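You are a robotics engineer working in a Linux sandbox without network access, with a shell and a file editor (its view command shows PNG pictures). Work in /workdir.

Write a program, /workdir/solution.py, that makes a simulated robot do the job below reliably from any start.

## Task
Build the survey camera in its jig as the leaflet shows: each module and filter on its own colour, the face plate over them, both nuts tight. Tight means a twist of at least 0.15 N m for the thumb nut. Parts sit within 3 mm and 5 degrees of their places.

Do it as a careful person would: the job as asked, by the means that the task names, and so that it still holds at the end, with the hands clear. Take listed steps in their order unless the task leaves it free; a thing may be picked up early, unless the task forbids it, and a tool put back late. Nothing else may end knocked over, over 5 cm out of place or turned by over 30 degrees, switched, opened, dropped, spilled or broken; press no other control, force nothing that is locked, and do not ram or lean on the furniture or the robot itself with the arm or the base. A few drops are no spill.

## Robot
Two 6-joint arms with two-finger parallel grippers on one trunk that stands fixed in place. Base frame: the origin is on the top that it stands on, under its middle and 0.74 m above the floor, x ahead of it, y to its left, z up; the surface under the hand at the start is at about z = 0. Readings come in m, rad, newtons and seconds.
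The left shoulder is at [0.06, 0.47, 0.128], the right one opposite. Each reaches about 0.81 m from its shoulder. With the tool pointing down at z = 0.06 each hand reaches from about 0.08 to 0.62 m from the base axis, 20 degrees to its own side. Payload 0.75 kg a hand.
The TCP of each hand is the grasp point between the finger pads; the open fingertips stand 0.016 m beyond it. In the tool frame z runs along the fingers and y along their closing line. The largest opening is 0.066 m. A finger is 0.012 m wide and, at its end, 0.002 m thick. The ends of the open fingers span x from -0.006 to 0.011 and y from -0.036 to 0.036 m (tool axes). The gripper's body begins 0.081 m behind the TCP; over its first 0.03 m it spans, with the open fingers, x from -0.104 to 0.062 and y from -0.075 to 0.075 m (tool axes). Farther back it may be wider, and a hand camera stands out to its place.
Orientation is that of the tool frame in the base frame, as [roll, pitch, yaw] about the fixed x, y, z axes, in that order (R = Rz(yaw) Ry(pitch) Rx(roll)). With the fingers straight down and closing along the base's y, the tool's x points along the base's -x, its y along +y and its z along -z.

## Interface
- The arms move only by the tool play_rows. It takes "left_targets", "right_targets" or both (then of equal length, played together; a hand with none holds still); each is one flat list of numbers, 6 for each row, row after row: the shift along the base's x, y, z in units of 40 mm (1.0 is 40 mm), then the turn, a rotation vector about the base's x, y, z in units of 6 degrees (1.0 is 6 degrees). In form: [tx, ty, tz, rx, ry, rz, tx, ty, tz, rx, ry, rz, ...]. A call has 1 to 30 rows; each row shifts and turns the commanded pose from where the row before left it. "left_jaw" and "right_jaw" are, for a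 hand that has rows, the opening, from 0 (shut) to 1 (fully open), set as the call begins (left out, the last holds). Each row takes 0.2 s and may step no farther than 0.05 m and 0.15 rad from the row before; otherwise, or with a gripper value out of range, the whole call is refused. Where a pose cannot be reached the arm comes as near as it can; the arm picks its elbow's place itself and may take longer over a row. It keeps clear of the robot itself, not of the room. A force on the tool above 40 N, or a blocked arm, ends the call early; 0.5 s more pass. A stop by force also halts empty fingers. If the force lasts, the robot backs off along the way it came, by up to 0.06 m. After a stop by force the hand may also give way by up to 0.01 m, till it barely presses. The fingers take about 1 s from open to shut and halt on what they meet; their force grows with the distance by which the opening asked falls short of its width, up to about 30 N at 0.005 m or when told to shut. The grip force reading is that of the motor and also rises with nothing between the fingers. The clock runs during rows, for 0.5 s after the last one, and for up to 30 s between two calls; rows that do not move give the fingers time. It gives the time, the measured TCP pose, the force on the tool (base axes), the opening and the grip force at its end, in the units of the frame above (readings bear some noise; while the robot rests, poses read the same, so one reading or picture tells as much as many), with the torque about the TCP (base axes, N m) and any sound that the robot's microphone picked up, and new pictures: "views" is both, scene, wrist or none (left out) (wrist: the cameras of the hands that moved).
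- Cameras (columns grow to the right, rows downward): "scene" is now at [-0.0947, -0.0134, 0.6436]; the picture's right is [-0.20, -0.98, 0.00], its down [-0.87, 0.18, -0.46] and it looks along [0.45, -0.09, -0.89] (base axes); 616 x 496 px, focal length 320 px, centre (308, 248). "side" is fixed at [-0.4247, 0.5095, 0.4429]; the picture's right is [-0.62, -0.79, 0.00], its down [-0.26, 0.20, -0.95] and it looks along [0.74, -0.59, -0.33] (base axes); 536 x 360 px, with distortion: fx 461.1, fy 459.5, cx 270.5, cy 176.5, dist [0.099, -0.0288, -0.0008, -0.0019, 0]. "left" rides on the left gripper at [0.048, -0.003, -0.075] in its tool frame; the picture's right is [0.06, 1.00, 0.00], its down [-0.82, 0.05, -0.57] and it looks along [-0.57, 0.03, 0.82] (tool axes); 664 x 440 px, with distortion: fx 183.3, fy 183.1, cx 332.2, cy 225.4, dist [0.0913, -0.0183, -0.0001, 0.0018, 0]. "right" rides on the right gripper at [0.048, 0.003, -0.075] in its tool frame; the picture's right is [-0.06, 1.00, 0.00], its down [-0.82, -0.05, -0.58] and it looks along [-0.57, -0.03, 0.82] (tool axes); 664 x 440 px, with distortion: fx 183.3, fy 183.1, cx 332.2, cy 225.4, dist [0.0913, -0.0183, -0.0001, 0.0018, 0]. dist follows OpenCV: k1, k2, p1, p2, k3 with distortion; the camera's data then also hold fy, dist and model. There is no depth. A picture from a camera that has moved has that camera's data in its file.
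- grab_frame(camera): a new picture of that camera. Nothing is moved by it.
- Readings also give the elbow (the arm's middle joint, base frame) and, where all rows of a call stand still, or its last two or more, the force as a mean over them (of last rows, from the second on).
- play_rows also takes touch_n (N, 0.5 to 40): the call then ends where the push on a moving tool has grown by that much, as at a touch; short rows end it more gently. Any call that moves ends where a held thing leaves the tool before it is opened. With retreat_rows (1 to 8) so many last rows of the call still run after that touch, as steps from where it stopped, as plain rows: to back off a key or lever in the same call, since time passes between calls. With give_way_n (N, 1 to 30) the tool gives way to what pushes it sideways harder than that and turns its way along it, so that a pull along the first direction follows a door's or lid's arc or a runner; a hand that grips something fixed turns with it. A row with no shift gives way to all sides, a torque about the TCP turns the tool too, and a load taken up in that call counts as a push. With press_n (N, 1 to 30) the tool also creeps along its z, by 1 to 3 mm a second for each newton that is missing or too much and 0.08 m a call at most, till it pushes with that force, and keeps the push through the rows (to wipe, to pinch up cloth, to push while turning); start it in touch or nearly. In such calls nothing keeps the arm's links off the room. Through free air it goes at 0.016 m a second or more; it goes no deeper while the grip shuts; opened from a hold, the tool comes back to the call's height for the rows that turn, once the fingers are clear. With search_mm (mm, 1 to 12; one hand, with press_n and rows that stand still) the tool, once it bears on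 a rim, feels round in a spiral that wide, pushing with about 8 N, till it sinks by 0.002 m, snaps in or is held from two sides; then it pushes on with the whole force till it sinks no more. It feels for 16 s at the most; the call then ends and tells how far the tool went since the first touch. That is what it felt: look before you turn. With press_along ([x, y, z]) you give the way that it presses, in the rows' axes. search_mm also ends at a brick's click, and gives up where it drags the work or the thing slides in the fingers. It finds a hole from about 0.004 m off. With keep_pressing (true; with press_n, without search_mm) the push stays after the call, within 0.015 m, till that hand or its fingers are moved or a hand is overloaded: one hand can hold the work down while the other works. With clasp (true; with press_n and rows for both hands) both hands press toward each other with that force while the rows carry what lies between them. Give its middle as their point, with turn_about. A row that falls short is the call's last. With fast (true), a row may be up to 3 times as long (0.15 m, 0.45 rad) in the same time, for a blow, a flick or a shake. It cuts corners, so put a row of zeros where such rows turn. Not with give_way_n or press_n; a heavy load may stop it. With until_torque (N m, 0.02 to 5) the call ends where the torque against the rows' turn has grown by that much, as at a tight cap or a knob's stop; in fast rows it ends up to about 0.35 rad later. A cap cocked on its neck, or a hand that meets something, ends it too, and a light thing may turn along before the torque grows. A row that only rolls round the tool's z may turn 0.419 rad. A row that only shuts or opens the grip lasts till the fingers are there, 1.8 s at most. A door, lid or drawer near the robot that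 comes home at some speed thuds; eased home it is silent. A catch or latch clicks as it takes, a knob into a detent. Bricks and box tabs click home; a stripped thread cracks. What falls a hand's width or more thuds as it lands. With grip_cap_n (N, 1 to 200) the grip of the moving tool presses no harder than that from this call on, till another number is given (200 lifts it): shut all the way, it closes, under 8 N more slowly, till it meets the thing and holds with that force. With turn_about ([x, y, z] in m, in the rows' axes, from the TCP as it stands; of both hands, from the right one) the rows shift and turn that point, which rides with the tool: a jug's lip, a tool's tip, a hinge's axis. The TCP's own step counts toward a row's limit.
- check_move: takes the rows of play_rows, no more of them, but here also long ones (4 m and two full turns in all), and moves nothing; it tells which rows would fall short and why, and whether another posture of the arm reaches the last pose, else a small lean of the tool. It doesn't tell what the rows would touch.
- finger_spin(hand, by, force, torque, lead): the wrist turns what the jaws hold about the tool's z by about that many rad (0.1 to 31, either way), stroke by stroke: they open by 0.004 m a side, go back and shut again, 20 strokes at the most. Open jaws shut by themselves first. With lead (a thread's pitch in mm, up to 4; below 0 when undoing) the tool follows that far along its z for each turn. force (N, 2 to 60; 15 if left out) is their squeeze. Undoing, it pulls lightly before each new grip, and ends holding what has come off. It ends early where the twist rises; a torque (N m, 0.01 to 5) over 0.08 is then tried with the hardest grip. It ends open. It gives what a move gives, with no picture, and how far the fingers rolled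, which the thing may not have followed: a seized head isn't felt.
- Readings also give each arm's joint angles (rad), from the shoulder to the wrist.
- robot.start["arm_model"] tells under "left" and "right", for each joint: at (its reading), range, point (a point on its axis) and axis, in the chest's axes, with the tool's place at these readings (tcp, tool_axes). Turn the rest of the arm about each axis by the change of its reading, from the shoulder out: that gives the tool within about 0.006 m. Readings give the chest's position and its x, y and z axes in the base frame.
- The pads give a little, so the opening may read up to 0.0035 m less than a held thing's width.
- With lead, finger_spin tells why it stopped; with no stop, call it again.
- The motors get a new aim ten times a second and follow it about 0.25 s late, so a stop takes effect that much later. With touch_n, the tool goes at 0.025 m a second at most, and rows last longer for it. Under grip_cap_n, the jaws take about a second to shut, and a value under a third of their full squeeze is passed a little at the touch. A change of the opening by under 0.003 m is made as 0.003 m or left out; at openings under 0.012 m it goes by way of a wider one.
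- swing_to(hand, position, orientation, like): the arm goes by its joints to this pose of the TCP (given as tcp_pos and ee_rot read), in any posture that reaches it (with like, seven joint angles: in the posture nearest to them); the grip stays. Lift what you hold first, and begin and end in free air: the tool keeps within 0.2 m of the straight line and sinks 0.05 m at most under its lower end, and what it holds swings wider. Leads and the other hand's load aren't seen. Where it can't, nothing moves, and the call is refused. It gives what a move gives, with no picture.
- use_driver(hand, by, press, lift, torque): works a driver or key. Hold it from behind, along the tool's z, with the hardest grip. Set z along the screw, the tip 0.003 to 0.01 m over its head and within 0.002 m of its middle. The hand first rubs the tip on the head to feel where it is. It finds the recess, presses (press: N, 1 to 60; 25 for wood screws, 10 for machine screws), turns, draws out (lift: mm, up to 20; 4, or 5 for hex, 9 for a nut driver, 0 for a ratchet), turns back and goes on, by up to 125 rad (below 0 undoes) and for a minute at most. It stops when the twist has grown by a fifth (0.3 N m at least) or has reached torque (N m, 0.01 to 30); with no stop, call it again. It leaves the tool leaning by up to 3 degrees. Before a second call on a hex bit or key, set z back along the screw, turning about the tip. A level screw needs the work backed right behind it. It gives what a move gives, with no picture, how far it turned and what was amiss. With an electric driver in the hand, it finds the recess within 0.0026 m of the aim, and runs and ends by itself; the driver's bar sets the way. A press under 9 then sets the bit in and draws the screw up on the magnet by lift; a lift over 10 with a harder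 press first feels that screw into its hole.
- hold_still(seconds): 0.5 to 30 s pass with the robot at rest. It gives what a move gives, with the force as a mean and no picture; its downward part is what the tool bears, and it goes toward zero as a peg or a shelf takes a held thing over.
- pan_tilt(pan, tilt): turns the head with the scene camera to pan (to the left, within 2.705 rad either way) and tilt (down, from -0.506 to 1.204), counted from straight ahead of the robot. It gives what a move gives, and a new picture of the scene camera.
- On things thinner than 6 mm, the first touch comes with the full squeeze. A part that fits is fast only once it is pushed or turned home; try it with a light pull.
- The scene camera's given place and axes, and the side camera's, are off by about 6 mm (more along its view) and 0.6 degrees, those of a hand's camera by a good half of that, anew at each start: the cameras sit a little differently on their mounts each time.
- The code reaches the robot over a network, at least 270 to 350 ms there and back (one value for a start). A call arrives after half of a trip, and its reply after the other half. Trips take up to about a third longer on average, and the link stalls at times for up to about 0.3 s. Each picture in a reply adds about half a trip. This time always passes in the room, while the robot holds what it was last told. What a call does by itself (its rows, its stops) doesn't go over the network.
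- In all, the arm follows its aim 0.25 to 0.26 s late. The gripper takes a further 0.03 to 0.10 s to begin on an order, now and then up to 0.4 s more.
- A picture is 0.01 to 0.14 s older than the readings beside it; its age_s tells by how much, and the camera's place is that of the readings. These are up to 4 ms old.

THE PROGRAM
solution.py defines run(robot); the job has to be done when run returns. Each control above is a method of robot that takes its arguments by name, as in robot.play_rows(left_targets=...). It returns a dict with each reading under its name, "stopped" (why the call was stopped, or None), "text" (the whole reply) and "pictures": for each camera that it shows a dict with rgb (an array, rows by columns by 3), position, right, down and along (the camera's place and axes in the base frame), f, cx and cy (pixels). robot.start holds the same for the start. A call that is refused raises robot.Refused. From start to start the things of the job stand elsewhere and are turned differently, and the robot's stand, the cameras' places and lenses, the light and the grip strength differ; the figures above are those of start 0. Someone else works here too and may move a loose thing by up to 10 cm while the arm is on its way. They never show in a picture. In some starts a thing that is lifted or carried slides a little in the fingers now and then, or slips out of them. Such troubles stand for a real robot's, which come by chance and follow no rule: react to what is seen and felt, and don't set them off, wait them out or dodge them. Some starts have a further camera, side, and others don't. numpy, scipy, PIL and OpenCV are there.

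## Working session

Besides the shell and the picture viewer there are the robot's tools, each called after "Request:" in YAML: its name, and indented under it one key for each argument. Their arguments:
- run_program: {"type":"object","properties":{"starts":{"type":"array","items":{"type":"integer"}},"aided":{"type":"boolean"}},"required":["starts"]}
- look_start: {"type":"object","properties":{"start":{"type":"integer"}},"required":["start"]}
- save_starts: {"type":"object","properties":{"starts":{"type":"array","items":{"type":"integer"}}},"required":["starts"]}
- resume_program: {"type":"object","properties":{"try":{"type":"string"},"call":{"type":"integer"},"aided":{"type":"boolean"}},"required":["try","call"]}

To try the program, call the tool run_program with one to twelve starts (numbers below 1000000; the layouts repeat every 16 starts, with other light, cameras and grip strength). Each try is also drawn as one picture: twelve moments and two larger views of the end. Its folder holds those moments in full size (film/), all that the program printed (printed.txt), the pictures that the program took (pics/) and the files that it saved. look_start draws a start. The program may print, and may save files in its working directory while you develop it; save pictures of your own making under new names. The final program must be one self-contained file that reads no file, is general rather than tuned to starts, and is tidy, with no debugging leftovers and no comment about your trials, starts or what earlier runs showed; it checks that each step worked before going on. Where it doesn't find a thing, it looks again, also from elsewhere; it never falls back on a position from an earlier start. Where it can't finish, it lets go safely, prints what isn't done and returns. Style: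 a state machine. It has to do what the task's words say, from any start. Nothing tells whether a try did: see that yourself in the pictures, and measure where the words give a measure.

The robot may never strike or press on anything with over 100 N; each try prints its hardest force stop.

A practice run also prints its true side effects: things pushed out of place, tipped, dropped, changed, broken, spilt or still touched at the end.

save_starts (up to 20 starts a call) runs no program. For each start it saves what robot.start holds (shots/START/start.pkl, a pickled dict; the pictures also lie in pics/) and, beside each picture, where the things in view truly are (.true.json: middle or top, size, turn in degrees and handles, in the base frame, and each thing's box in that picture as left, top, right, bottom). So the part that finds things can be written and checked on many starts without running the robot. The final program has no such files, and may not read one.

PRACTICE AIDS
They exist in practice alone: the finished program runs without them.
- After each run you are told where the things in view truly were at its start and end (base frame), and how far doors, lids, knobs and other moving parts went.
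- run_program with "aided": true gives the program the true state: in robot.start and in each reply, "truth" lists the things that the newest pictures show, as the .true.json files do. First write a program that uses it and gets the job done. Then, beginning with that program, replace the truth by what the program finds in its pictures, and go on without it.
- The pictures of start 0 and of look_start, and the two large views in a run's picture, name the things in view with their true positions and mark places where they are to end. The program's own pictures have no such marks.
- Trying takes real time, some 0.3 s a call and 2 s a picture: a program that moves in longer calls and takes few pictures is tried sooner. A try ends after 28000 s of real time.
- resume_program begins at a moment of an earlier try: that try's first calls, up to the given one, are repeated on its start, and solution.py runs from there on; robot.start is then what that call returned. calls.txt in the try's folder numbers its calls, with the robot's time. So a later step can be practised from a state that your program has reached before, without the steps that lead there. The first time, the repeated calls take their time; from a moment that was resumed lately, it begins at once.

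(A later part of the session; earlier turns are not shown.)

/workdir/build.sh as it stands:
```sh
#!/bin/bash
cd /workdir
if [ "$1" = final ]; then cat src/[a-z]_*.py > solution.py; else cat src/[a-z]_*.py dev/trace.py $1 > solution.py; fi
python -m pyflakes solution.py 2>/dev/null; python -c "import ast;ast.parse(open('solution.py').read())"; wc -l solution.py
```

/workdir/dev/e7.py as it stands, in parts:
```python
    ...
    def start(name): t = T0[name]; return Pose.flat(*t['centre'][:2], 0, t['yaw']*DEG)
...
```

Request:
run_program:
  starts: [203,204,205,206,207,208,209,210,211,212,213,214]

```text
start 203: the program ran to its end; ended at 1030 s after 467 calls; force stops 0; side effects: none; picture: runs/070_start203/film.png
truly, at the start (base frame, m): blue camera module middle [0.225, 0.234, 0.02], turned 21.0 degrees; blue lens filter middle [0.329, 0.022, 0.009], turned -63.0 degrees; green camera module middle [0.352, 0.365, 0.02], turned -71.0 degrees; green lens filter middle [0.106, -0.139, 0.009], turned 101.0 degrees; red camera module middle [0.317, 0.135, 0.02], turned -67.0 degrees; red lens filter middle [0.125, 0.009, 0.009], turned -58.0 degrees; purple camera module middle [0.173, 0.23, 0.02], turned 93.0 degrees; purple lens filter middle [0.375, -0.146, 0.009], turned -82.0 degrees; face plate middle [0.226, -0.197, 0.013], turned 91.0 degrees; thumb nut middle [0.354, 0.264, 0.011], turned 97.0 degrees; thumb nut middle [0.044, 0.256, 0.011], turned -12.0 degrees; tablet computer middle [0.613, -0.5, 0.004], turned -86.0 degrees; torch middle [0.613, 0.54, 0.022], turned -94.0 degrees
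truly, at the end (base frame, m): blue camera module middle [0.264, 0.045, 0.036], turned -1.0 degrees; blue lens filter middle [0.264, 0.045, 0.052], turned 146.0 degrees; green camera module middle [0.263, -0.005, 0.036], turned 179.0 degrees; green lens filter middle [0.263, -0.005, 0.052], turned 10.0 degrees; red camera module middle [0.214, 0.045, 0.036], turned -91.0 degrees; red lens filter middle [0.214, 0.046, 0.052], turned 1.0 degrees; purple camera module middle [0.213, -0.004, 0.036], turned -1.0 degrees; purple lens filter middle [0.213, -0.004, 0.052], turned -82.0 degrees; face plate middle [0.238, 0.02, 0.058], turned 89.0 degrees; thumb nut middle [0.239, 0.088, 0.06], turned -10.0 degrees; thumb nut middle [0.237, -0.048, 0.06], turned -84.0 degrees; torch middle [0.613, 0.54, 0.022], turned -94.0 degrees; tablet computer middle [0.613, -0.5, 0.004], turned -86.0 degrees
The survey camera is built and both nuts are tight.

start 204: the program ran to its end; ended at 1010 s after 459 calls; force stops 0; side effects: none; picture: runs/070_start204/film.png
truly, at the start (base frame, m): blue camera module middle [0.126, 0.145, 0.02], turned 153.0 degrees; blue lens filter middle [0.375, -0.151, 0.009], turned -45.0 degrees; green camera module middle [0.196, 0.208, 0.02], turned 45.0 degrees; green lens filter middle [0.214, -0.19, 0.009], turned -114.0 degrees; red camera module middle [0.272, 0.34, 0.02], turned 47.0 degrees; red lens filter middle [0.301, 0.168, 0.009], turned 36.0 degrees; purple camera module middle [0.026, 0.214, 0.02], turned -50.0 degrees; purple lens filter middle [0.316, -0.109, 0.009], turned 9.0 degrees; face plate middle [0.315, -0.357, 0.013], turned -120.0 degrees; thumb nut middle [0.348, 0.446, 0.011], turned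 167.0 degrees; thumb nut middle [0.408, 0.368, 0.011], turned 86.0 degrees; tablet computer middle [0.663, -0.5, 0.004], turned -86.0 degrees
truly, at the end (base frame, m): blue camera module middle [0.314, 0.045, 0.036], turned 180.0 degrees; blue lens filter middle [0.314, 0.045, 0.052], turned 44.0 degrees; green camera module middle [0.313, -0.005, 0.036], turned 90.0 degrees; green lens filter middle [0.313, -0.005, 0.052], turned 36.0 degrees; red camera module middle [0.264, 0.045, 0.036], turned 179.0 degrees; red lens filter middle [0.264, 0.046, 0.052], turned 95.0 degrees; purple camera module middle [0.263, -0.004, 0.036], turned -1.0 degrees; purple lens filter middle [0.263, -0.004, 0.052], turned 129.0 degrees; face plate middle [0.288, 0.021, 0.058], turned -91.0 degrees; thumb nut middle [0.289, 0.088, 0.06], turned -123.0 degrees; thumb nut middle [0.287, -0.048, 0.06], turned 132.0 degrees; torch middle [0.663, 0.54, 0.022], turned -94.0 degrees; tablet computer middle [0.663, -0.5, 0.004], turned -86.0 degrees
The survey camera is built and both nuts are tight.

start 205: the program ran to its end; ended at 947 s after 410 calls; force stops 0; side effects: none; picture: runs/070_start205/film.png
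truly, at the start (base frame, m): blue camera module middle [0.293, 0.197, 0.02], turned 65.0 degrees; blue lens filter middle [0.169, 0.035, 0.009], turned -119.0 degrees; green camera module middle [0.389, 0.065, 0.02], turned -144.0 degrees; green lens filter middle [0.261, -0.222, 0.009], turned -10.0 degrees; red camera module middle [0.288, 0.311, 0.02], turned 29.0 degrees; red lens filter middle [0.267, -0.136, 0.009], turned -144.0 degrees; purple camera module middle [0.149, 0.299, 0.02], turned 50.0 degrees; purple lens filter middle [0.197, -0.09, 0.009], turned -132.0 degrees; face plate middle [0.377, -0.376, 0.013], turned 48.0 degrees; thumb nut middle [0.181, 0.103, 0.011], turned 70.0 degrees; thumb nut middle [0.139, 0.15, 0.011], turned 149.0 degrees; camera housing middle [0.288, 0.02, 0.032], turned -90.0 degrees; leaflet middle [0.577, 0.069, 0.133], turned -94.0 degrees
truly, at the end (base frame, m): blue camera module middle [0.313, 0.045, 0.036], turned -180.0 degrees; blue lens filter middle [0.313, 0.045, 0.052], turned 1.0 degrees; green camera module middle [0.313, -0.005, 0.036], turned -90.0 degrees; green lens filter middle [0.313, -0.006, 0.052], turned 139.0 degrees; red camera module middle [0.264, 0.045, 0.036], turned 179.0 degrees; red lens filter middle [0.263, 0.045, 0.052], turned 6.0 degrees; purple camera module middle [0.263, -0.005, 0.036], turned -1.0 degrees; purple lens filter middle [0.263, -0.006, 0.052], turned -12.0 degrees; face plate middle [0.288, 0.02, 0.058], turned 90.0 degrees; thumb nut middle [0.287, -0.048, 0.06], turned -65.0 degrees; thumb nut middle [0.289, 0.088, 0.06], turned -47.0 degrees; torch middle [0.663, 0.54, 0.022], turned -94.0 degrees; tablet computer middle [0.663, -0.5, 0.004], turned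 -86.0 degrees
The survey camera is built and both nuts are tight.

start 206: the program ran to its end; ended at 988 s after 478 calls; force stops 0; side effects: none; picture: runs/070_start206/film.png
truly, at the start (base frame, m): blue camera module middle [0.35, 0.368, 0.02], turned -69.0 degrees; blue lens filter middle [0.37, -0.329, 0.009], turned -42.0 degrees; green camera module middle [0.395, -0.036, 0.02], turned 77.0 degrees; green lens filter middle [0.345, -0.186, 0.009], turned 19.0 degrees; red camera module middle [0.3, 0.251, 0.02], turned -172.0 degrees; red lens filter middle [0.375, 0.169, 0.009], turned -94.0 degrees; purple camera module middle [0.302, 0.191, 0.02], turned -115.0 degrees; purple lens filter middle [0.183, -0.039, 0.009], turned -124.0 degrees; face plate middle [0.185, -0.242, 0.013], turned 114.0 degrees; thumb nut middle [0.109, 0.178, 0.011], turned 35.0 degrees; thumb nut middle [0.209, 0.415, 0.011], turned 27.0 degrees; tablet computer middle [0.663, -0.45, 0.004], turned -86.0 degrees; power bank middle [0.663, -0.77, 0.008], turned -94.0 degrees
truly, at the end (base frame, m): blue camera module middle [0.314, 0.095, 0.036], turned -91.0 degrees; blue lens filter middle [0.314, 0.095, 0.052], turned -104.0 degrees; green camera module middle [0.313, 0.045, 0.036], turned 90.0 degrees; green lens filter middle [0.313, 0.045, 0.052], turned 17.0 degrees; red camera module middle [0.264, 0.095, 0.036], turned 180.0 degrees; red lens filter middle [0.264, 0.095, 0.052], turned -133.0 degrees; purple camera module middle [0.263, 0.045, 0.036], turned 89.0 degrees; purple lens filter middle [0.263, 0.045, 0.052], turned 148.0 degrees; face plate middle [0.288, 0.07, 0.058], turned 90.0 degrees; thumb nut middle [0.287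, 0.002, 0.06], turned 96.0 degrees; thumb nut middle [0.289, 0.138, 0.06], turned 136.0 degrees; torch middle [0.663, 0.59, 0.022], turned -94.0 degrees; tablet computer middle [0.663, -0.45, 0.004], turned -86.0 degrees
The survey camera is built and both nuts are tight.

start 207: the program ran to its end; ended at 1036 s after 481 calls; force stops 0; side effects: none; picture: runs/070_start207/film.png
truly, at the start (base frame, m): blue camera module middle [0.47, 0.179, 0.02], turned 166.0 degrees; blue lens filter middle [0.082, -0.147, 0.009], turned 8.0 degrees; green camera module middle [0.417, 0.013, 0.02], turned -176.0 degrees; green lens filter middle [0.398, 0.101, 0.009], turned -167.0 degrees; red camera module middle [0.443, 0.378, 0.02], turned 86.0 degrees; red lens filter middle [0.297, 0.197, 0.009], turned -175.0 degrees; purple camera module middle [0.307, 0.288, 0.02], turned -161.0 degrees; purple lens filter middle [0.205, -0.011, 0.009], turned 86.0 degrees; face plate middle [0.296, -0.344, 0.013], turned 176.0 degrees; thumb nut middle [0.24, 0.3, 0.011], turned -39.0 degrees; thumb nut middle [0.113, 0.065, 0.011], turned -5.0 degrees; camera housing middle [0.288, 0.02, 0.032], turned -90.0 degrees; leaflet middle [0.634, 0.097, 0.133], turned -99.0 degrees
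truly, at the end (base frame, m): blue camera module middle [0.314, 0.045, 0.036], turned -91.0 degrees; blue lens filter middle [0.314, 0.045, 0.052], turned 38.0 degrees; green camera module middle [0.312, -0.005, 0.036], turned 179.0 degrees; green lens filter middle [0.312, -0.005, 0.052], turned -77.0 degrees; red camera module middle [0.264, 0.046, 0.036], turned 179.0 degrees; red lens filter middle [0.264, 0.046, 0.052], turned 95.0 degrees; purple camera module middle [0.263, -0.004, 0.036], turned 180.0 degrees; purple lens filter middle [0.264, -0.005, 0.052], turned 117.0 degrees; face plate middle [0.288, 0.02, 0.058], turned -91.0 degrees; thumb nut middle [0.289, 0.088, 0.06], turned 70.0 degrees; thumb nut middle [0.287, -0.048, 0.06], turned 72.0 degrees; torch middle [0.663, 0.54, 0.022], turned -94.0 degrees; tablet computer middle [0.663, -0.5, 0.004], turned -86.0 degrees
The survey camera is built and both nuts are tight.

start 208: the program ran to its end; ended at 984 s after 449 calls; force stops 0; side effects: none; picture: runs/070_start208/film.png
truly, at the start (base frame, m): blue camera module middle [0.323, 0.182, 0.02], turned -180.0 degrees; blue lens filter middle [0.164, -0.367, 0.009], turned 87.0 degrees; green camera module middle [0.38, 0.078, 0.02], turned 115.0 degrees; green lens filter middle [0.39, -0.016, 0.009], turned 14.0 degrees; red camera module middle [0.4, 0.196, 0.02], turned -83.0 degrees; red lens filter middle [0.222, -0.235, 0.009], turned -7.0 degrees; purple camera module middle [0.301, 0.337, 0.02], turned 11.0 degrees; purple lens filter middle [0.394, -0.323, 0.009], turned 44.0 degrees; face plate middle [0.329, -0.47, 0.013], turned 75.0 degrees; thumb nut middle [0.134, 0.025, 0.011], turned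 -76.0 degrees; thumb nut middle [0.236, 0.261, 0.011], turned -54.0 degrees; camera housing middle [0.288, -0.08, 0.032], turned -90.0 degrees; leaflet middle [0.567, -0.019, 0.133], turned -88.0 degrees
truly, at the end (base frame, m): blue camera module middle [0.313, -0.054, 0.036], turned -90.0 degrees; blue lens filter middle [0.313, -0.054, 0.052], turned 57.0 degrees; green camera module middle [0.313, -0.104, 0.036], turned 0.0 degrees; green lens filter middle [0.313, -0.104, 0.052], turned -16.0 degrees; red camera module middle [0.263, -0.054, 0.036], turned -90.0 degrees; red lens filter middle [0.263, -0.054, 0.052], turned 173.0 degrees; purple camera module middle [0.263, -0.104, 0.036], turned -180.0 degrees; purple lens filter middle [0.263, -0.104, 0.052], turned 15.0 degrees; face plate middle [0.288, -0.079, 0.058], turned 90.0 degrees; thumb nut middle [0.287, -0.147, 0.06], turned 0.0 degrees; thumb nut middle [0.287, -0.011, 0.06], turned 59.0 degrees; torch middle [0.663, 0.44, 0.022], turned -94.0 degrees; tablet computer middle [0.663, -0.6, 0.004], turned -86.0 degrees
The survey camera is built and both nuts are tight.

start 209: the program ran to its end; ended at 980 s after 473 calls; force stops 0; side effects: none; picture: runs/070_start209/film.png
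truly, at the start (base frame, m): blue camera module middle [0.282, 0.289, 0.02], turned -112.0 degrees; blue lens filter middle [0.182, -0.06, 0.009], turned -144.0 degrees; green camera module middle [0.436, 0.458, 0.02], turned 170.0 degrees; green lens filter middle [0.342, -0.006, 0.009], turned 97.0 degrees; red camera module middle [0.286, 0.539, 0.02], turned 32.0 degrees; red lens filter middle [0.387, 0.077, 0.009], turned 31.0 degrees; purple camera module middle [0.443, 0.302, 0.02], turned -71.0 degrees; purple lens filter middle [0.28, -0.009, 0.009], turned -164.0 degrees; face plate middle [0.186, -0.289, 0.013], turned -124.0 degrees; thumb nut middle [0.33, 0.357, 0.011], turned -5.0 degrees; thumb nut middle [0.075, 0.11, 0.011], turned 58.0 degrees; tablet computer middle [0.663, -0.4, 0.004], turned -86.0 degrees; camera housing middle [0.288, 0.12, 0.032], turned -90.0 degrees; power bank middle [0.663, -0.72, 0.008], turned -94.0 degrees
truly, at the end (base frame, m): blue camera module middle [0.313, 0.146, 0.036], turned 0.0 degrees; blue lens filter middle [0.313, 0.146, 0.052], turned 38.0 degrees; green camera module middle [0.312, 0.096, 0.036], turned 90.0 degrees; green lens filter middle [0.313, 0.096, 0.052], turned 158.0 degrees; red camera module middle [0.263, 0.146, 0.036], turned 1.0 degrees; red lens filter middle [0.263, 0.146, 0.052], turned 33.0 degrees; purple camera module middle [0.263, 0.096, 0.036], turned 90.0 degrees; purple lens filter middle [0.263, 0.096, 0.052], turned 136.0 degrees; face plate middle [0.288, 0.121, 0.058], turned 90.0 degrees; thumb nut middle [0.288, 0.189, 0.06], turned -36.0 degrees; thumb nut middle [0.288, 0.053, 0.06], turned 154.0 degrees; camera housing middle [0.288, 0.121, 0.032], turned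 -90.0 degrees; tablet computer middle [0.663, -0.4, 0.004], turned -86.0 degrees; torch middle [0.663, 0.64, 0.022], turned -94.0 degrees
The survey camera is built and both nuts are tight.

start 210: the program ran to its end; ended at 1023 s after 472 calls; force stops 0; side effects: none; picture: runs/070_start210/film.png
truly, at the start (base frame, m): blue camera module middle [0.389, -0.177, 0.02], turned -180.0 degrees; blue lens filter middle [0.087, -0.054, 0.009], turned -117.0 degrees; green camera module middle [0.443, -0.027, 0.02], turned 53.0 degrees; green lens filter middle [0.375, -0.082, 0.009], turned 19.0 degrees; red camera module middle [0.146, 0.199, 0.02], turned 179.0 degrees; red lens filter middle [0.296, 0.109, 0.009], turned 138.0 degrees; purple camera module middle [0.102, 0.296, 0.02], turned 86.0 degrees; purple lens filter middle [0.286, -0.323, 0.009], turned -177.0 degrees; face plate middle [0.36, -0.431, 0.013], turned 175.0 degrees; thumb nut middle [0.454, 0.182, 0.011], turned 117.0 degrees; thumb nut middle [0.391, 0.194, 0.011], turned 36.0 degrees; camera housing middle [0.288, -0.08, 0.032], turned -90.0 degrees; leaflet middle [0.653, -0.136, 0.133], turned -90.0 degrees
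truly, at the end (base frame, m): blue camera module middle [0.313, -0.055, 0.036], turned 179.0 degrees; blue lens filter middle [0.313, -0.055, 0.052], turned 2.0 degrees; green camera module middle [0.312, -0.105, 0.036], turned -1.0 degrees; green lens filter middle [0.312, -0.104, 0.052], turned -14.0 degrees; red camera module middle [0.263, -0.054, 0.036], turned -1.0 degrees; red lens filter middle [0.263, -0.054, 0.052], turned -14.0 degrees; purple camera module middle [0.263, -0.104, 0.036], turned -91.0 degrees; purple lens filter middle [0.263, -0.104, 0.052], turned 152.0 degrees; face plate middle [0.288, -0.08, 0.058], turned -91.0 degrees; thumb nut middle [0.287, -0.148, 0.06], turned 155.0 degrees; thumb nut middle [0.289, -0.012, 0.06], turned 143.0 degrees; torch middle [0.663, 0.44, 0.022], turned -94.0 degrees; tablet computer middle [0.663, -0.6, 0.004], turned -86.0 degrees; camera housing middle [0.288, -0.08, 0.032], turned -91.0 degrees
The survey camera is built and both nuts are tight.

start 211: the program ran to its end; ended at 1160 s after 541 calls; force stops 0; side effects: none; picture: runs/070_start211/film.png
truly, at the start (base frame, m): blue camera module middle [0.321, 0.125, 0.02], turned 97.0 degrees; blue lens filter middle [0.177, -0.217, 0.009], turned -143.0 degrees; green camera module middle [0.148, 0.2, 0.02], turned 159.0 degrees; green lens filter middle [0.292, -0.401, 0.009], turned 71.0 degrees; red camera module middle [0.177, 0.303, 0.02], turned -96.0 degrees; red lens filter middle [0.056, -0.242, 0.009], turned -126.0 degrees; purple camera module middle [0.441, 0.027, 0.02], turned -62.0 degrees; purple lens filter middle [0.15, 0.052, 0.009], turned -58.0 degrees; face plate middle [0.417, -0.094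, 0.013], turned -96.0 degrees; thumb nut middle [0.389, 0.296, 0.011], turned 85.0 degrees; thumb nut middle [0.121, 0.106, 0.011], turned 131.0 degrees; camera housing middle [0.288, -0.08, 0.032], turned -90.0 degrees; leaflet middle [0.66, -0.125, 0.133], turned -95.0 degrees
truly, at the end (base frame, m): blue camera module middle [0.313, -0.056, 0.036], turned 90.0 degrees; blue lens filter middle [0.313, -0.055, 0.052], turned 158.0 degrees; green camera module middle [0.313, -0.105, 0.036], turned -91.0 degrees; green lens filter middle [0.313, -0.105, 0.052], turned -78.0 degrees; red camera module middle [0.264, -0.055, 0.036], turned 89.0 degrees; red lens filter middle [0.264, -0.055, 0.052], turned -6.0 degrees; purple camera module middle [0.263, -0.105, 0.036], turned -90.0 degrees; purple lens filter middle [0.263, -0.105, 0.052], turned 31.0 degrees; face plate middle [0.288, -0.08, 0.058], turned -91.0 degrees; thumb nut middle [0.289, -0.012, 0.06], turned 179.0 degrees; thumb nut middle [0.287, -0.148, 0.06], turned -96.0 degrees; torch middle [0.663, 0.44, 0.022], turned -94.0 degrees; camera housing middle [0.288, -0.08, 0.032], turned -91.0 degrees; tablet computer middle [0.663, -0.6, 0.004], turned -86.0 degrees
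The survey camera is built and both nuts are tight.

start 212: the program ran to its end; ended at 996 s after 446 calls; force stops 0; side effects: none; picture: runs/070_start212/film.png
truly, at the start (base frame, m): blue camera module middle [0.136, 0.086, 0.02], turned -6.0 degrees; blue lens filter middle [0.402, -0.002, 0.009], turned 34.0 degrees; green camera module middle [0.237, 0.265, 0.02], turned -104.0 degrees; green lens filter middle [0.458, -0.156, 0.009], turned 167.0 degrees; red camera module middle [0.321, 0.255, 0.02], turned 106.0 degrees; red lens filter middle [0.441, 0.071, 0.009], turned -166.0 degrees; purple camera module middle [0.233, 0.421, 0.02], turned -101.0 degrees; purple lens filter middle [0.311, -0.143, 0.009], turned 89.0 degrees; face plate middle [0.253, -0.362, 0.013], turned 11.0 degrees; thumb nut middle [0.285, 0.202, 0.011], turned 61.0 degrees; thumb nut middle [0.158, 0.188, 0.011], turned 167.0 degrees; tablet computer middle [0.663, -0.5, 0.004], turned -86.0 degrees; camera housing middle [0.288, 0.02, 0.032], turned -90.0 degrees
truly, at the end (base frame, m): blue camera module middle [0.314, 0.045, 0.036], turned 89.0 degrees; blue lens filter middle [0.314, 0.045, 0.052], turned 123.0 degrees; green camera module middle [0.313, -0.005, 0.036], turned -91.0 degrees; green lens filter middle [0.313, -0.005, 0.052], turned -14.0 degrees; red camera module middle [0.264, 0.046, 0.036], turned 0.0 degrees; red lens filter middle [0.264, 0.046, 0.052], turned 163.0 degrees; purple camera module middle [0.263, -0.004, 0.036], turned 179.0 degrees; purple lens filter middle [0.263, -0.004, 0.052], turned -152.0 degrees; face plate middle [0.288, 0.02, 0.058], turned 89.0 degrees; thumb nut middle [0.289, 0.088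, 0.06], turned -167.0 degrees; thumb nut middle [0.287, -0.048, 0.06], turned -86.0 degrees; torch middle [0.663, 0.54, 0.022], turned -94.0 degrees; tablet computer middle [0.663, -0.5, 0.004], turned -86.0 degrees
The survey camera is built and both nuts are tight.

start 213: the program ran to its end; ended at 1016 s after 459 calls; force stops 0; side effects: none; picture: runs/070_start213/film.png
truly, at the start (base frame, m): blue camera module middle [0.363, 0.36, 0.02], turned 113.0 degrees; blue lens filter middle [0.413, 0.098, 0.009], turned 66.0 degrees; green camera module middle [0.16, 0.114, 0.02], turned 74.0 degrees; green lens filter middle [0.406, -0.001, 0.009], turned -77.0 degrees; red camera module middle [0.482, 0.187, 0.02], turned 77.0 degrees; red lens filter middle [0.483, -0.063, 0.009], turned 88.0 degrees; purple camera module middle [0.233, 0.367, 0.02], turned 84.0 degrees; purple lens filter middle [0.241, -0.143, 0.009], turned 166.0 degrees; face plate middle [0.198, -0.272, 0.013], turned 162.0 degrees; thumb nut middle [0.386, 0.204, 0.011], turned -79.0 degrees; thumb nut middle [0.274, 0.229, 0.011], turned 57.0 degrees; tablet computer middle [0.663, -0.5, 0.004], turned -86.0 degrees; camera housing middle [0.288, 0.02, 0.032], turned -90.0 degrees
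truly, at the end (base frame, m): blue camera module middle [0.313, 0.045, 0.036], turned 179.0 degrees; blue lens filter middle [0.313, 0.046, 0.052], turned -176.0 degrees; green camera module middle [0.313, -0.005, 0.036], turned 179.0 degrees; green lens filter middle [0.313, -0.004, 0.052], turned -77.0 degrees; red camera module middle [0.263, 0.046, 0.036], turned 179.0 degrees; red lens filter middle [0.263, 0.046, 0.052], turned -154.0 degrees; purple camera module middle [0.263, -0.004, 0.036], turned -1.0 degrees; purple lens filter middle [0.263, -0.004, 0.052], turned -106.0 degrees; face plate middle [0.288, 0.02, 0.058], turned 89.0 degrees; thumb nut middle [0.287, -0.048, 0.06], turned 88.0 degrees; thumb nut middle [0.289, 0.088, 0.06], turned -169.0 degrees; tablet computer middle [0.663, -0.5, 0.004], turned -86.0 degrees; torch middle [0.663, 0.54, 0.022], turned -94.0 degrees
The survey camera is built and both nuts are tight.

start 214: the program ran to its end; ended at 985 s after 442 calls; force stops 0; side effects: none; picture: runs/070_start214/film.png
truly, at the start (base frame, m): blue camera module middle [0.486, 0.225, 0.02], turned 162.0 degrees; blue lens filter middle [0.368, -0.097, 0.009], turned -158.0 degrees; green camera module middle [0.355, 0.137, 0.02], turned 52.0 degrees; green lens filter middle [0.305, -0.22, 0.009], turned -17.0 degrees; red camera module middle [0.38, 0.303, 0.02], turned -179.0 degrees; red lens filter middle [0.417, 0.053, 0.009], turned -30.0 degrees; purple camera module middle [0.145, 0.163, 0.02], turned -171.0 degrees; purple lens filter middle [0.255, -0.121, 0.009], turned -148.0 degrees; face plate middle [0.175, -0.318, 0.013], turned -37.0 degrees; thumb nut middle [0.278, 0.199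, 0.011], turned 100.0 degrees; thumb nut middle [0.193, 0.371, 0.011], turned 164.0 degrees; tablet computer middle [0.663, -0.5, 0.004], turned -86.0 degrees; torch middle [0.663, 0.54, 0.022], turned -94.0 degrees; leaflet middle [0.637, -0.119, 0.133], turned -99.0 degrees; camera housing middle [0.288, 0.02, 0.032], turned -90.0 degrees
truly, at the end (base frame, m): blue camera module middle [0.314, 0.044, 0.036], turned -91.0 degrees; blue lens filter middle [0.313, 0.044, 0.052], turned 171.0 degrees; green camera module middle [0.312, -0.006, 0.036], turned 89.0 degrees; green lens filter middle [0.312, -0.006, 0.052], turned -81.0 degrees; red camera module middle [0.263, 0.045, 0.036], turned -91.0 degrees; red lens filter middle [0.264, 0.045, 0.052], turned -153.0 degrees; purple camera module middle [0.262, -0.005, 0.036], turned 89.0 degrees; purple lens filter middle [0.262, -0.005, 0.052], turned 179.0 degrees; face plate middle [0.288, 0.02, 0.058], turned -91.0 degrees; thumb nut middle [0.287, -0.048, 0.06], turned -173.0 degrees; thumb nut middle [0.289, 0.088, 0.06], turned -93.0 degrees; tablet computer middle [0.663, -0.5, 0.004], turned -86.0 degrees; torch middle [0.663, 0.54, 0.022], turned -94.0 degrees
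The survey camera is built and both nuts are tight.
```

```bash
cd /workdir && for d in runs/070_start*; do echo "$d recoveries=$(( $(grep -c swing_to $d/calls.txt) - 2 )) head_looks=$(grep pan_tilt $d/calls.txt | cut -d' ' -f1 | tr '\n' ' ')"; done; grep -hE "left the tool|thud|crack" runs/069_*/say.txt | cut -c1-120 | sort | uniq -c; grep -lE "left the tool|thud" runs/069_*/say.txt
```

```text
runs/070_start203 recoveries=0 head_looks=5 
runs/070_start204 recoveries=0 head_looks=5 
runs/070_start205 recoveries=0 head_looks=5 
runs/070_start206 recoveries=0 head_looks=5 
runs/070_start207 recoveries=0 head_looks=5 
runs/070_start208 recoveries=0 head_looks=5 
runs/070_start209 recoveries=0 head_looks=5 
runs/070_start210 recoveries=0 head_looks=5 
runs/070_start211 recoveries=1 head_looks=5 248 
runs/070_start212 recoveries=0 head_looks=5 99 
runs/070_start213 recoveries=0 head_looks=5 
runs/070_start214 recoveries=0 head_looks=5 
      1    follow t=96.5 w=0.0 g=21.0 tz=-0.02 q5=0.102 lag5=1 stopped in row 6 (left hand): the held thing left the tool; the c
      1 RECOVER purple camera module left c36 t=96.5 cpu=8 stopped in row 6 (left hand): the held thing left the tool; the comma
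runs/069_start196/say.txt
```

View /workdir/runs/070_start211/film.png

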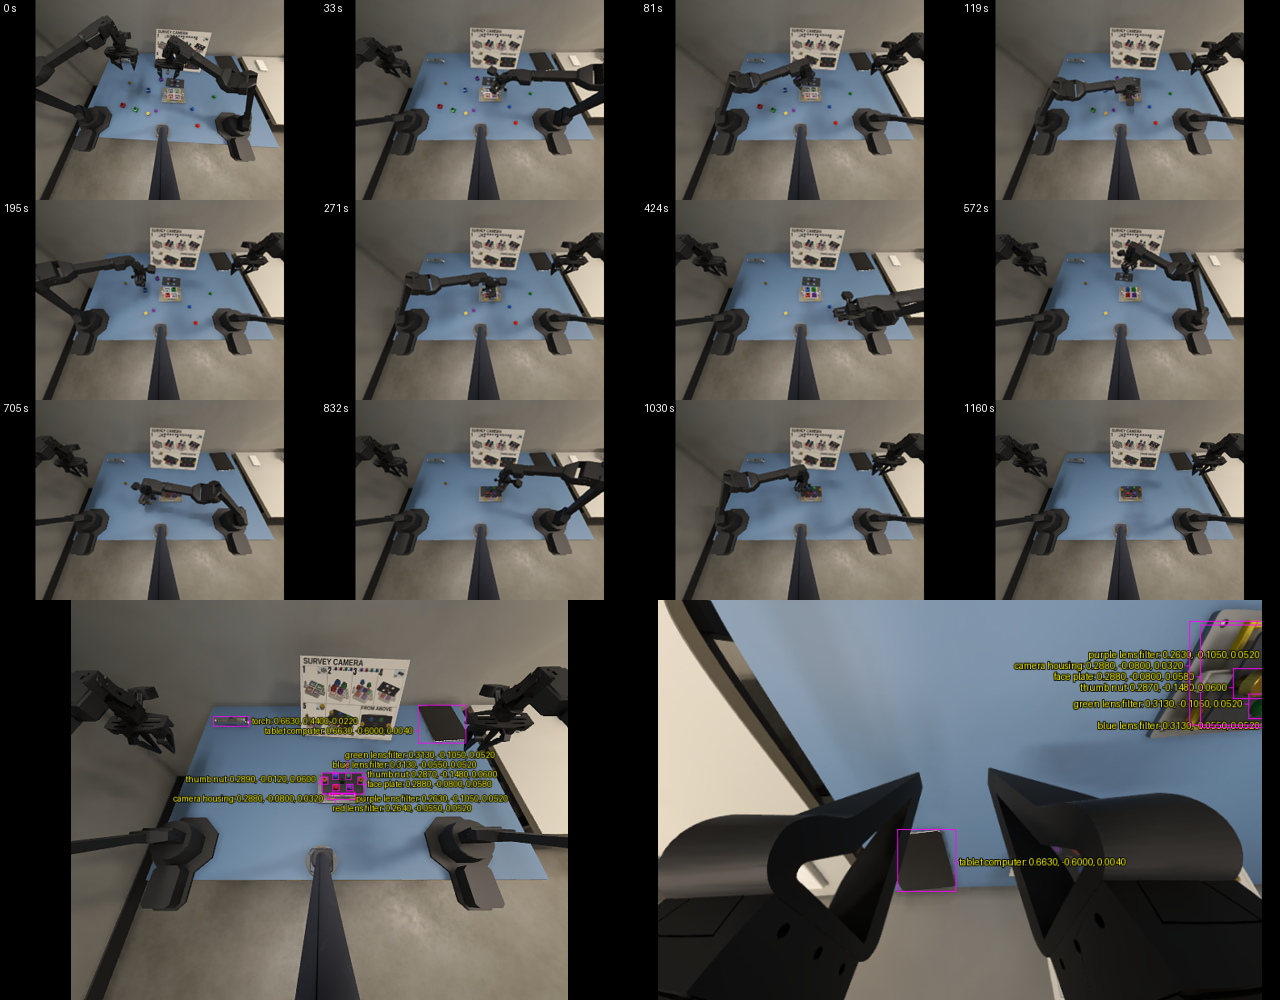

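```bash
cd /workdir && grep -n -B6 -A4 "swing_to" runs/070_start211/calls.txt | tail -12; python3 - <<'E'
import glob,os,subprocess,cv2,numpy as np
rows=[]
for d in ('runs/070_start211','runs/070_start212'):
    fs=sorted(glob.glob(d+'/pics/*.png'),key=lambda f:int(os.path.basename(f).split('_')[0]))
    k=[i for i,f in enumerate(fs) if 'scene' in f][-1]
    sel=fs[k-3:k+3]; print(sel)
    ims=[]
    for f in sel:
        im=cv2.resize(cv2.imread(f),(450,300)); cv2.putText(im,d[-3:]+' '+os.path.basename(f),(3,15),0,.5,(0,255,255),1); ims.append(im)
    rows+= [np.hstack(ims[:3]),np.hstack(ims[3:])]
cv2.imwrite('view/a.png',np.vstack(rows))
E
```

```text
--
240-240 523.6 s play_rows
241-241 526.1 s play_rows
242-242 528.0 s play_rows
243-243 529.7 s play_rows
244-244 532.0 s play_rows
245-245 533.8 s play_rows
246:246 534.9 s swing_to
247-247 539.4 s play_rows
248-248 540.7 s pan_tilt
249-249 549.0 s play_rows
250-250 550.0 s play_rows
['runs/070_start211/pics/279_right.png', 'runs/070_start211/pics/281_right.png', 'runs/070_start211/pics/284_right.png', 'runs/070_start211/pics/293_scene.png', 'runs/070_start211/pics/295_right.png', 'runs/070_start211/pics/297_right.png']
['runs/070_start212/pics/119_left.png', 'runs/070_start212/pics/122_left.png', 'runs/070_start212/pics/126_left.png', 'runs/070_start212/pics/128_scene.png', 'runs/070_start212/pics/130_left.png', 'runs/070_start212/pics/133_left.png']
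```

View /workdir/view/a.png

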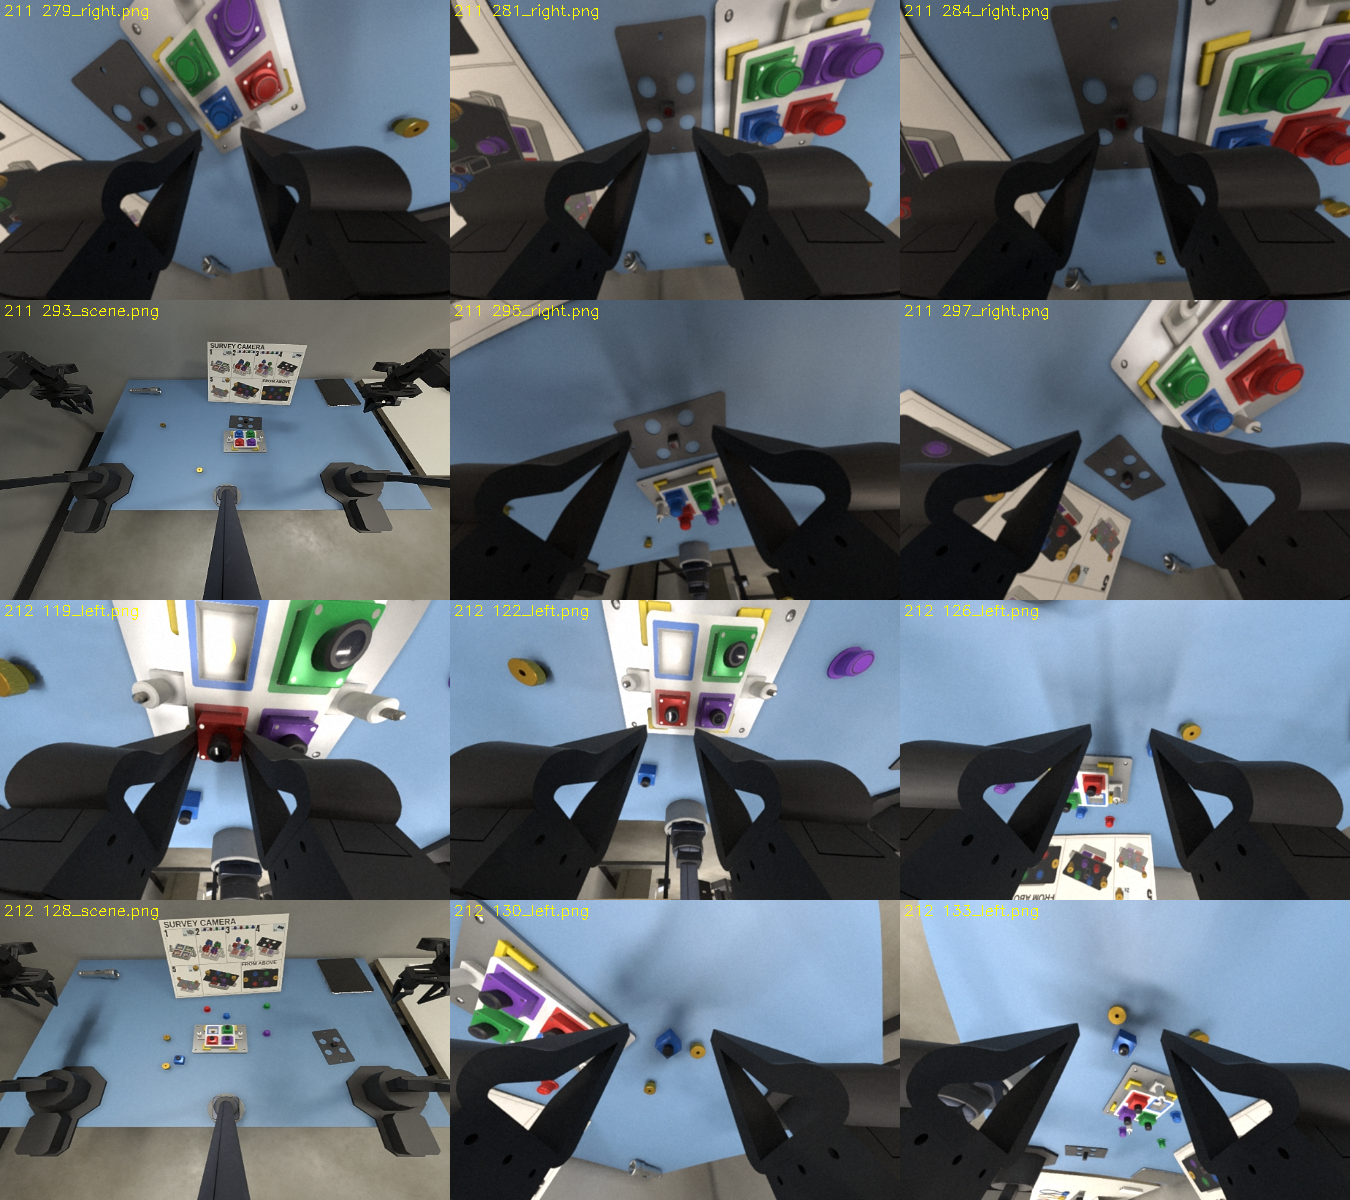

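```bash
cd /workdir && cp solution.py dev/solution_070_final.py && cat > solution.py <<'E'
def run(robot):
    print(robot.start["stopped"], robot.start["right_grip_width"], robot.start["right_tcp_pos"])
E
```

```text
(no output)
```

Request:
resume_program:
  try: "070_start211"
  call: 244

```text
start 211: the program ran to its end; ended at 532 s after 0 calls; force stops 0; side effects: none; picture: runs/071_start211/film.png
truly, at the start (base frame, m): blue camera module middle [0.321, 0.125, 0.02], turned 97.0 degrees; blue lens filter middle [0.177, -0.217, 0.009], turned -143.0 degrees; green camera module middle [0.148, 0.2, 0.02], turned 159.0 degrees; green lens filter middle [0.292, -0.401, 0.009], turned 71.0 degrees; red camera module middle [0.177, 0.303, 0.02], turned -96.0 degrees; red lens filter middle [0.056, -0.242, 0.009], turned -126.0 degrees; purple camera module middle [0.441, 0.027, 0.02], turned -62.0 degrees; purple lens filter middle [0.15, 0.052, 0.009], turned -58.0 degrees; face plate middle [0.417, -0.094, 0.013], turned -96.0 degrees; thumb nut middle [0.389, 0.296, 0.011], turned 85.0 degrees; thumb nut middle [0.121, 0.106, 0.011], turned 131.0 degrees; camera housing middle [0.288, -0.08, 0.032], turned -90.0 degrees; leaflet middle [0.66, -0.125, 0.133], turned -95.0 degrees
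truly, at the end (base frame, m): blue camera module middle [0.312, -0.055, 0.036], turned 90.0 degrees; blue lens filter middle [0.312, -0.055, 0.052], turned 159.0 degrees; green camera module middle [0.313, -0.105, 0.036], turned -90.0 degrees; green lens filter middle [0.313, -0.104, 0.052], turned -77.0 degrees; red camera module middle [0.263, -0.056, 0.036], turned 90.0 degrees; red lens filter middle [0.263, -0.055, 0.052], turned -6.0 degrees; purple camera module middle [0.263, -0.106, 0.036], turned -90.0 degrees; purple lens filter middle [0.263, -0.107, 0.052], turned 32.0 degrees; face plate middle [0.416, -0.093, 0.013], turned -96.0 degrees; thumb nut middle [0.389, 0.296, 0.011], turned 85.0 degrees; thumb nut middle [0.121, 0.106, 0.011], turned 131.0 degrees; camera housing middle [0.288, -0.08, 0.032], turned -90.0 degrees; leaflet middle [0.66, -0.125, 0.133], turned -95.0 degrees; torch middle [0.663, 0.44, 0.022], turned -94.0 degrees
stopped in row 5 (right hand): the held thing left the tool; the commanded pose is now the measured one 0.0 [0.418, -0.0879, 0.0991]
```

```bash
cd /workdir && ./build.sh final && md5sum solution.py dev/solution_070_final.py
```

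```text
2015 solution.py
12fca2617beccbe1e01fe9565e6caadc  solution.py
12fca2617beccbe1e01fe9565e6caadc  dev/solution_070_final.py
```

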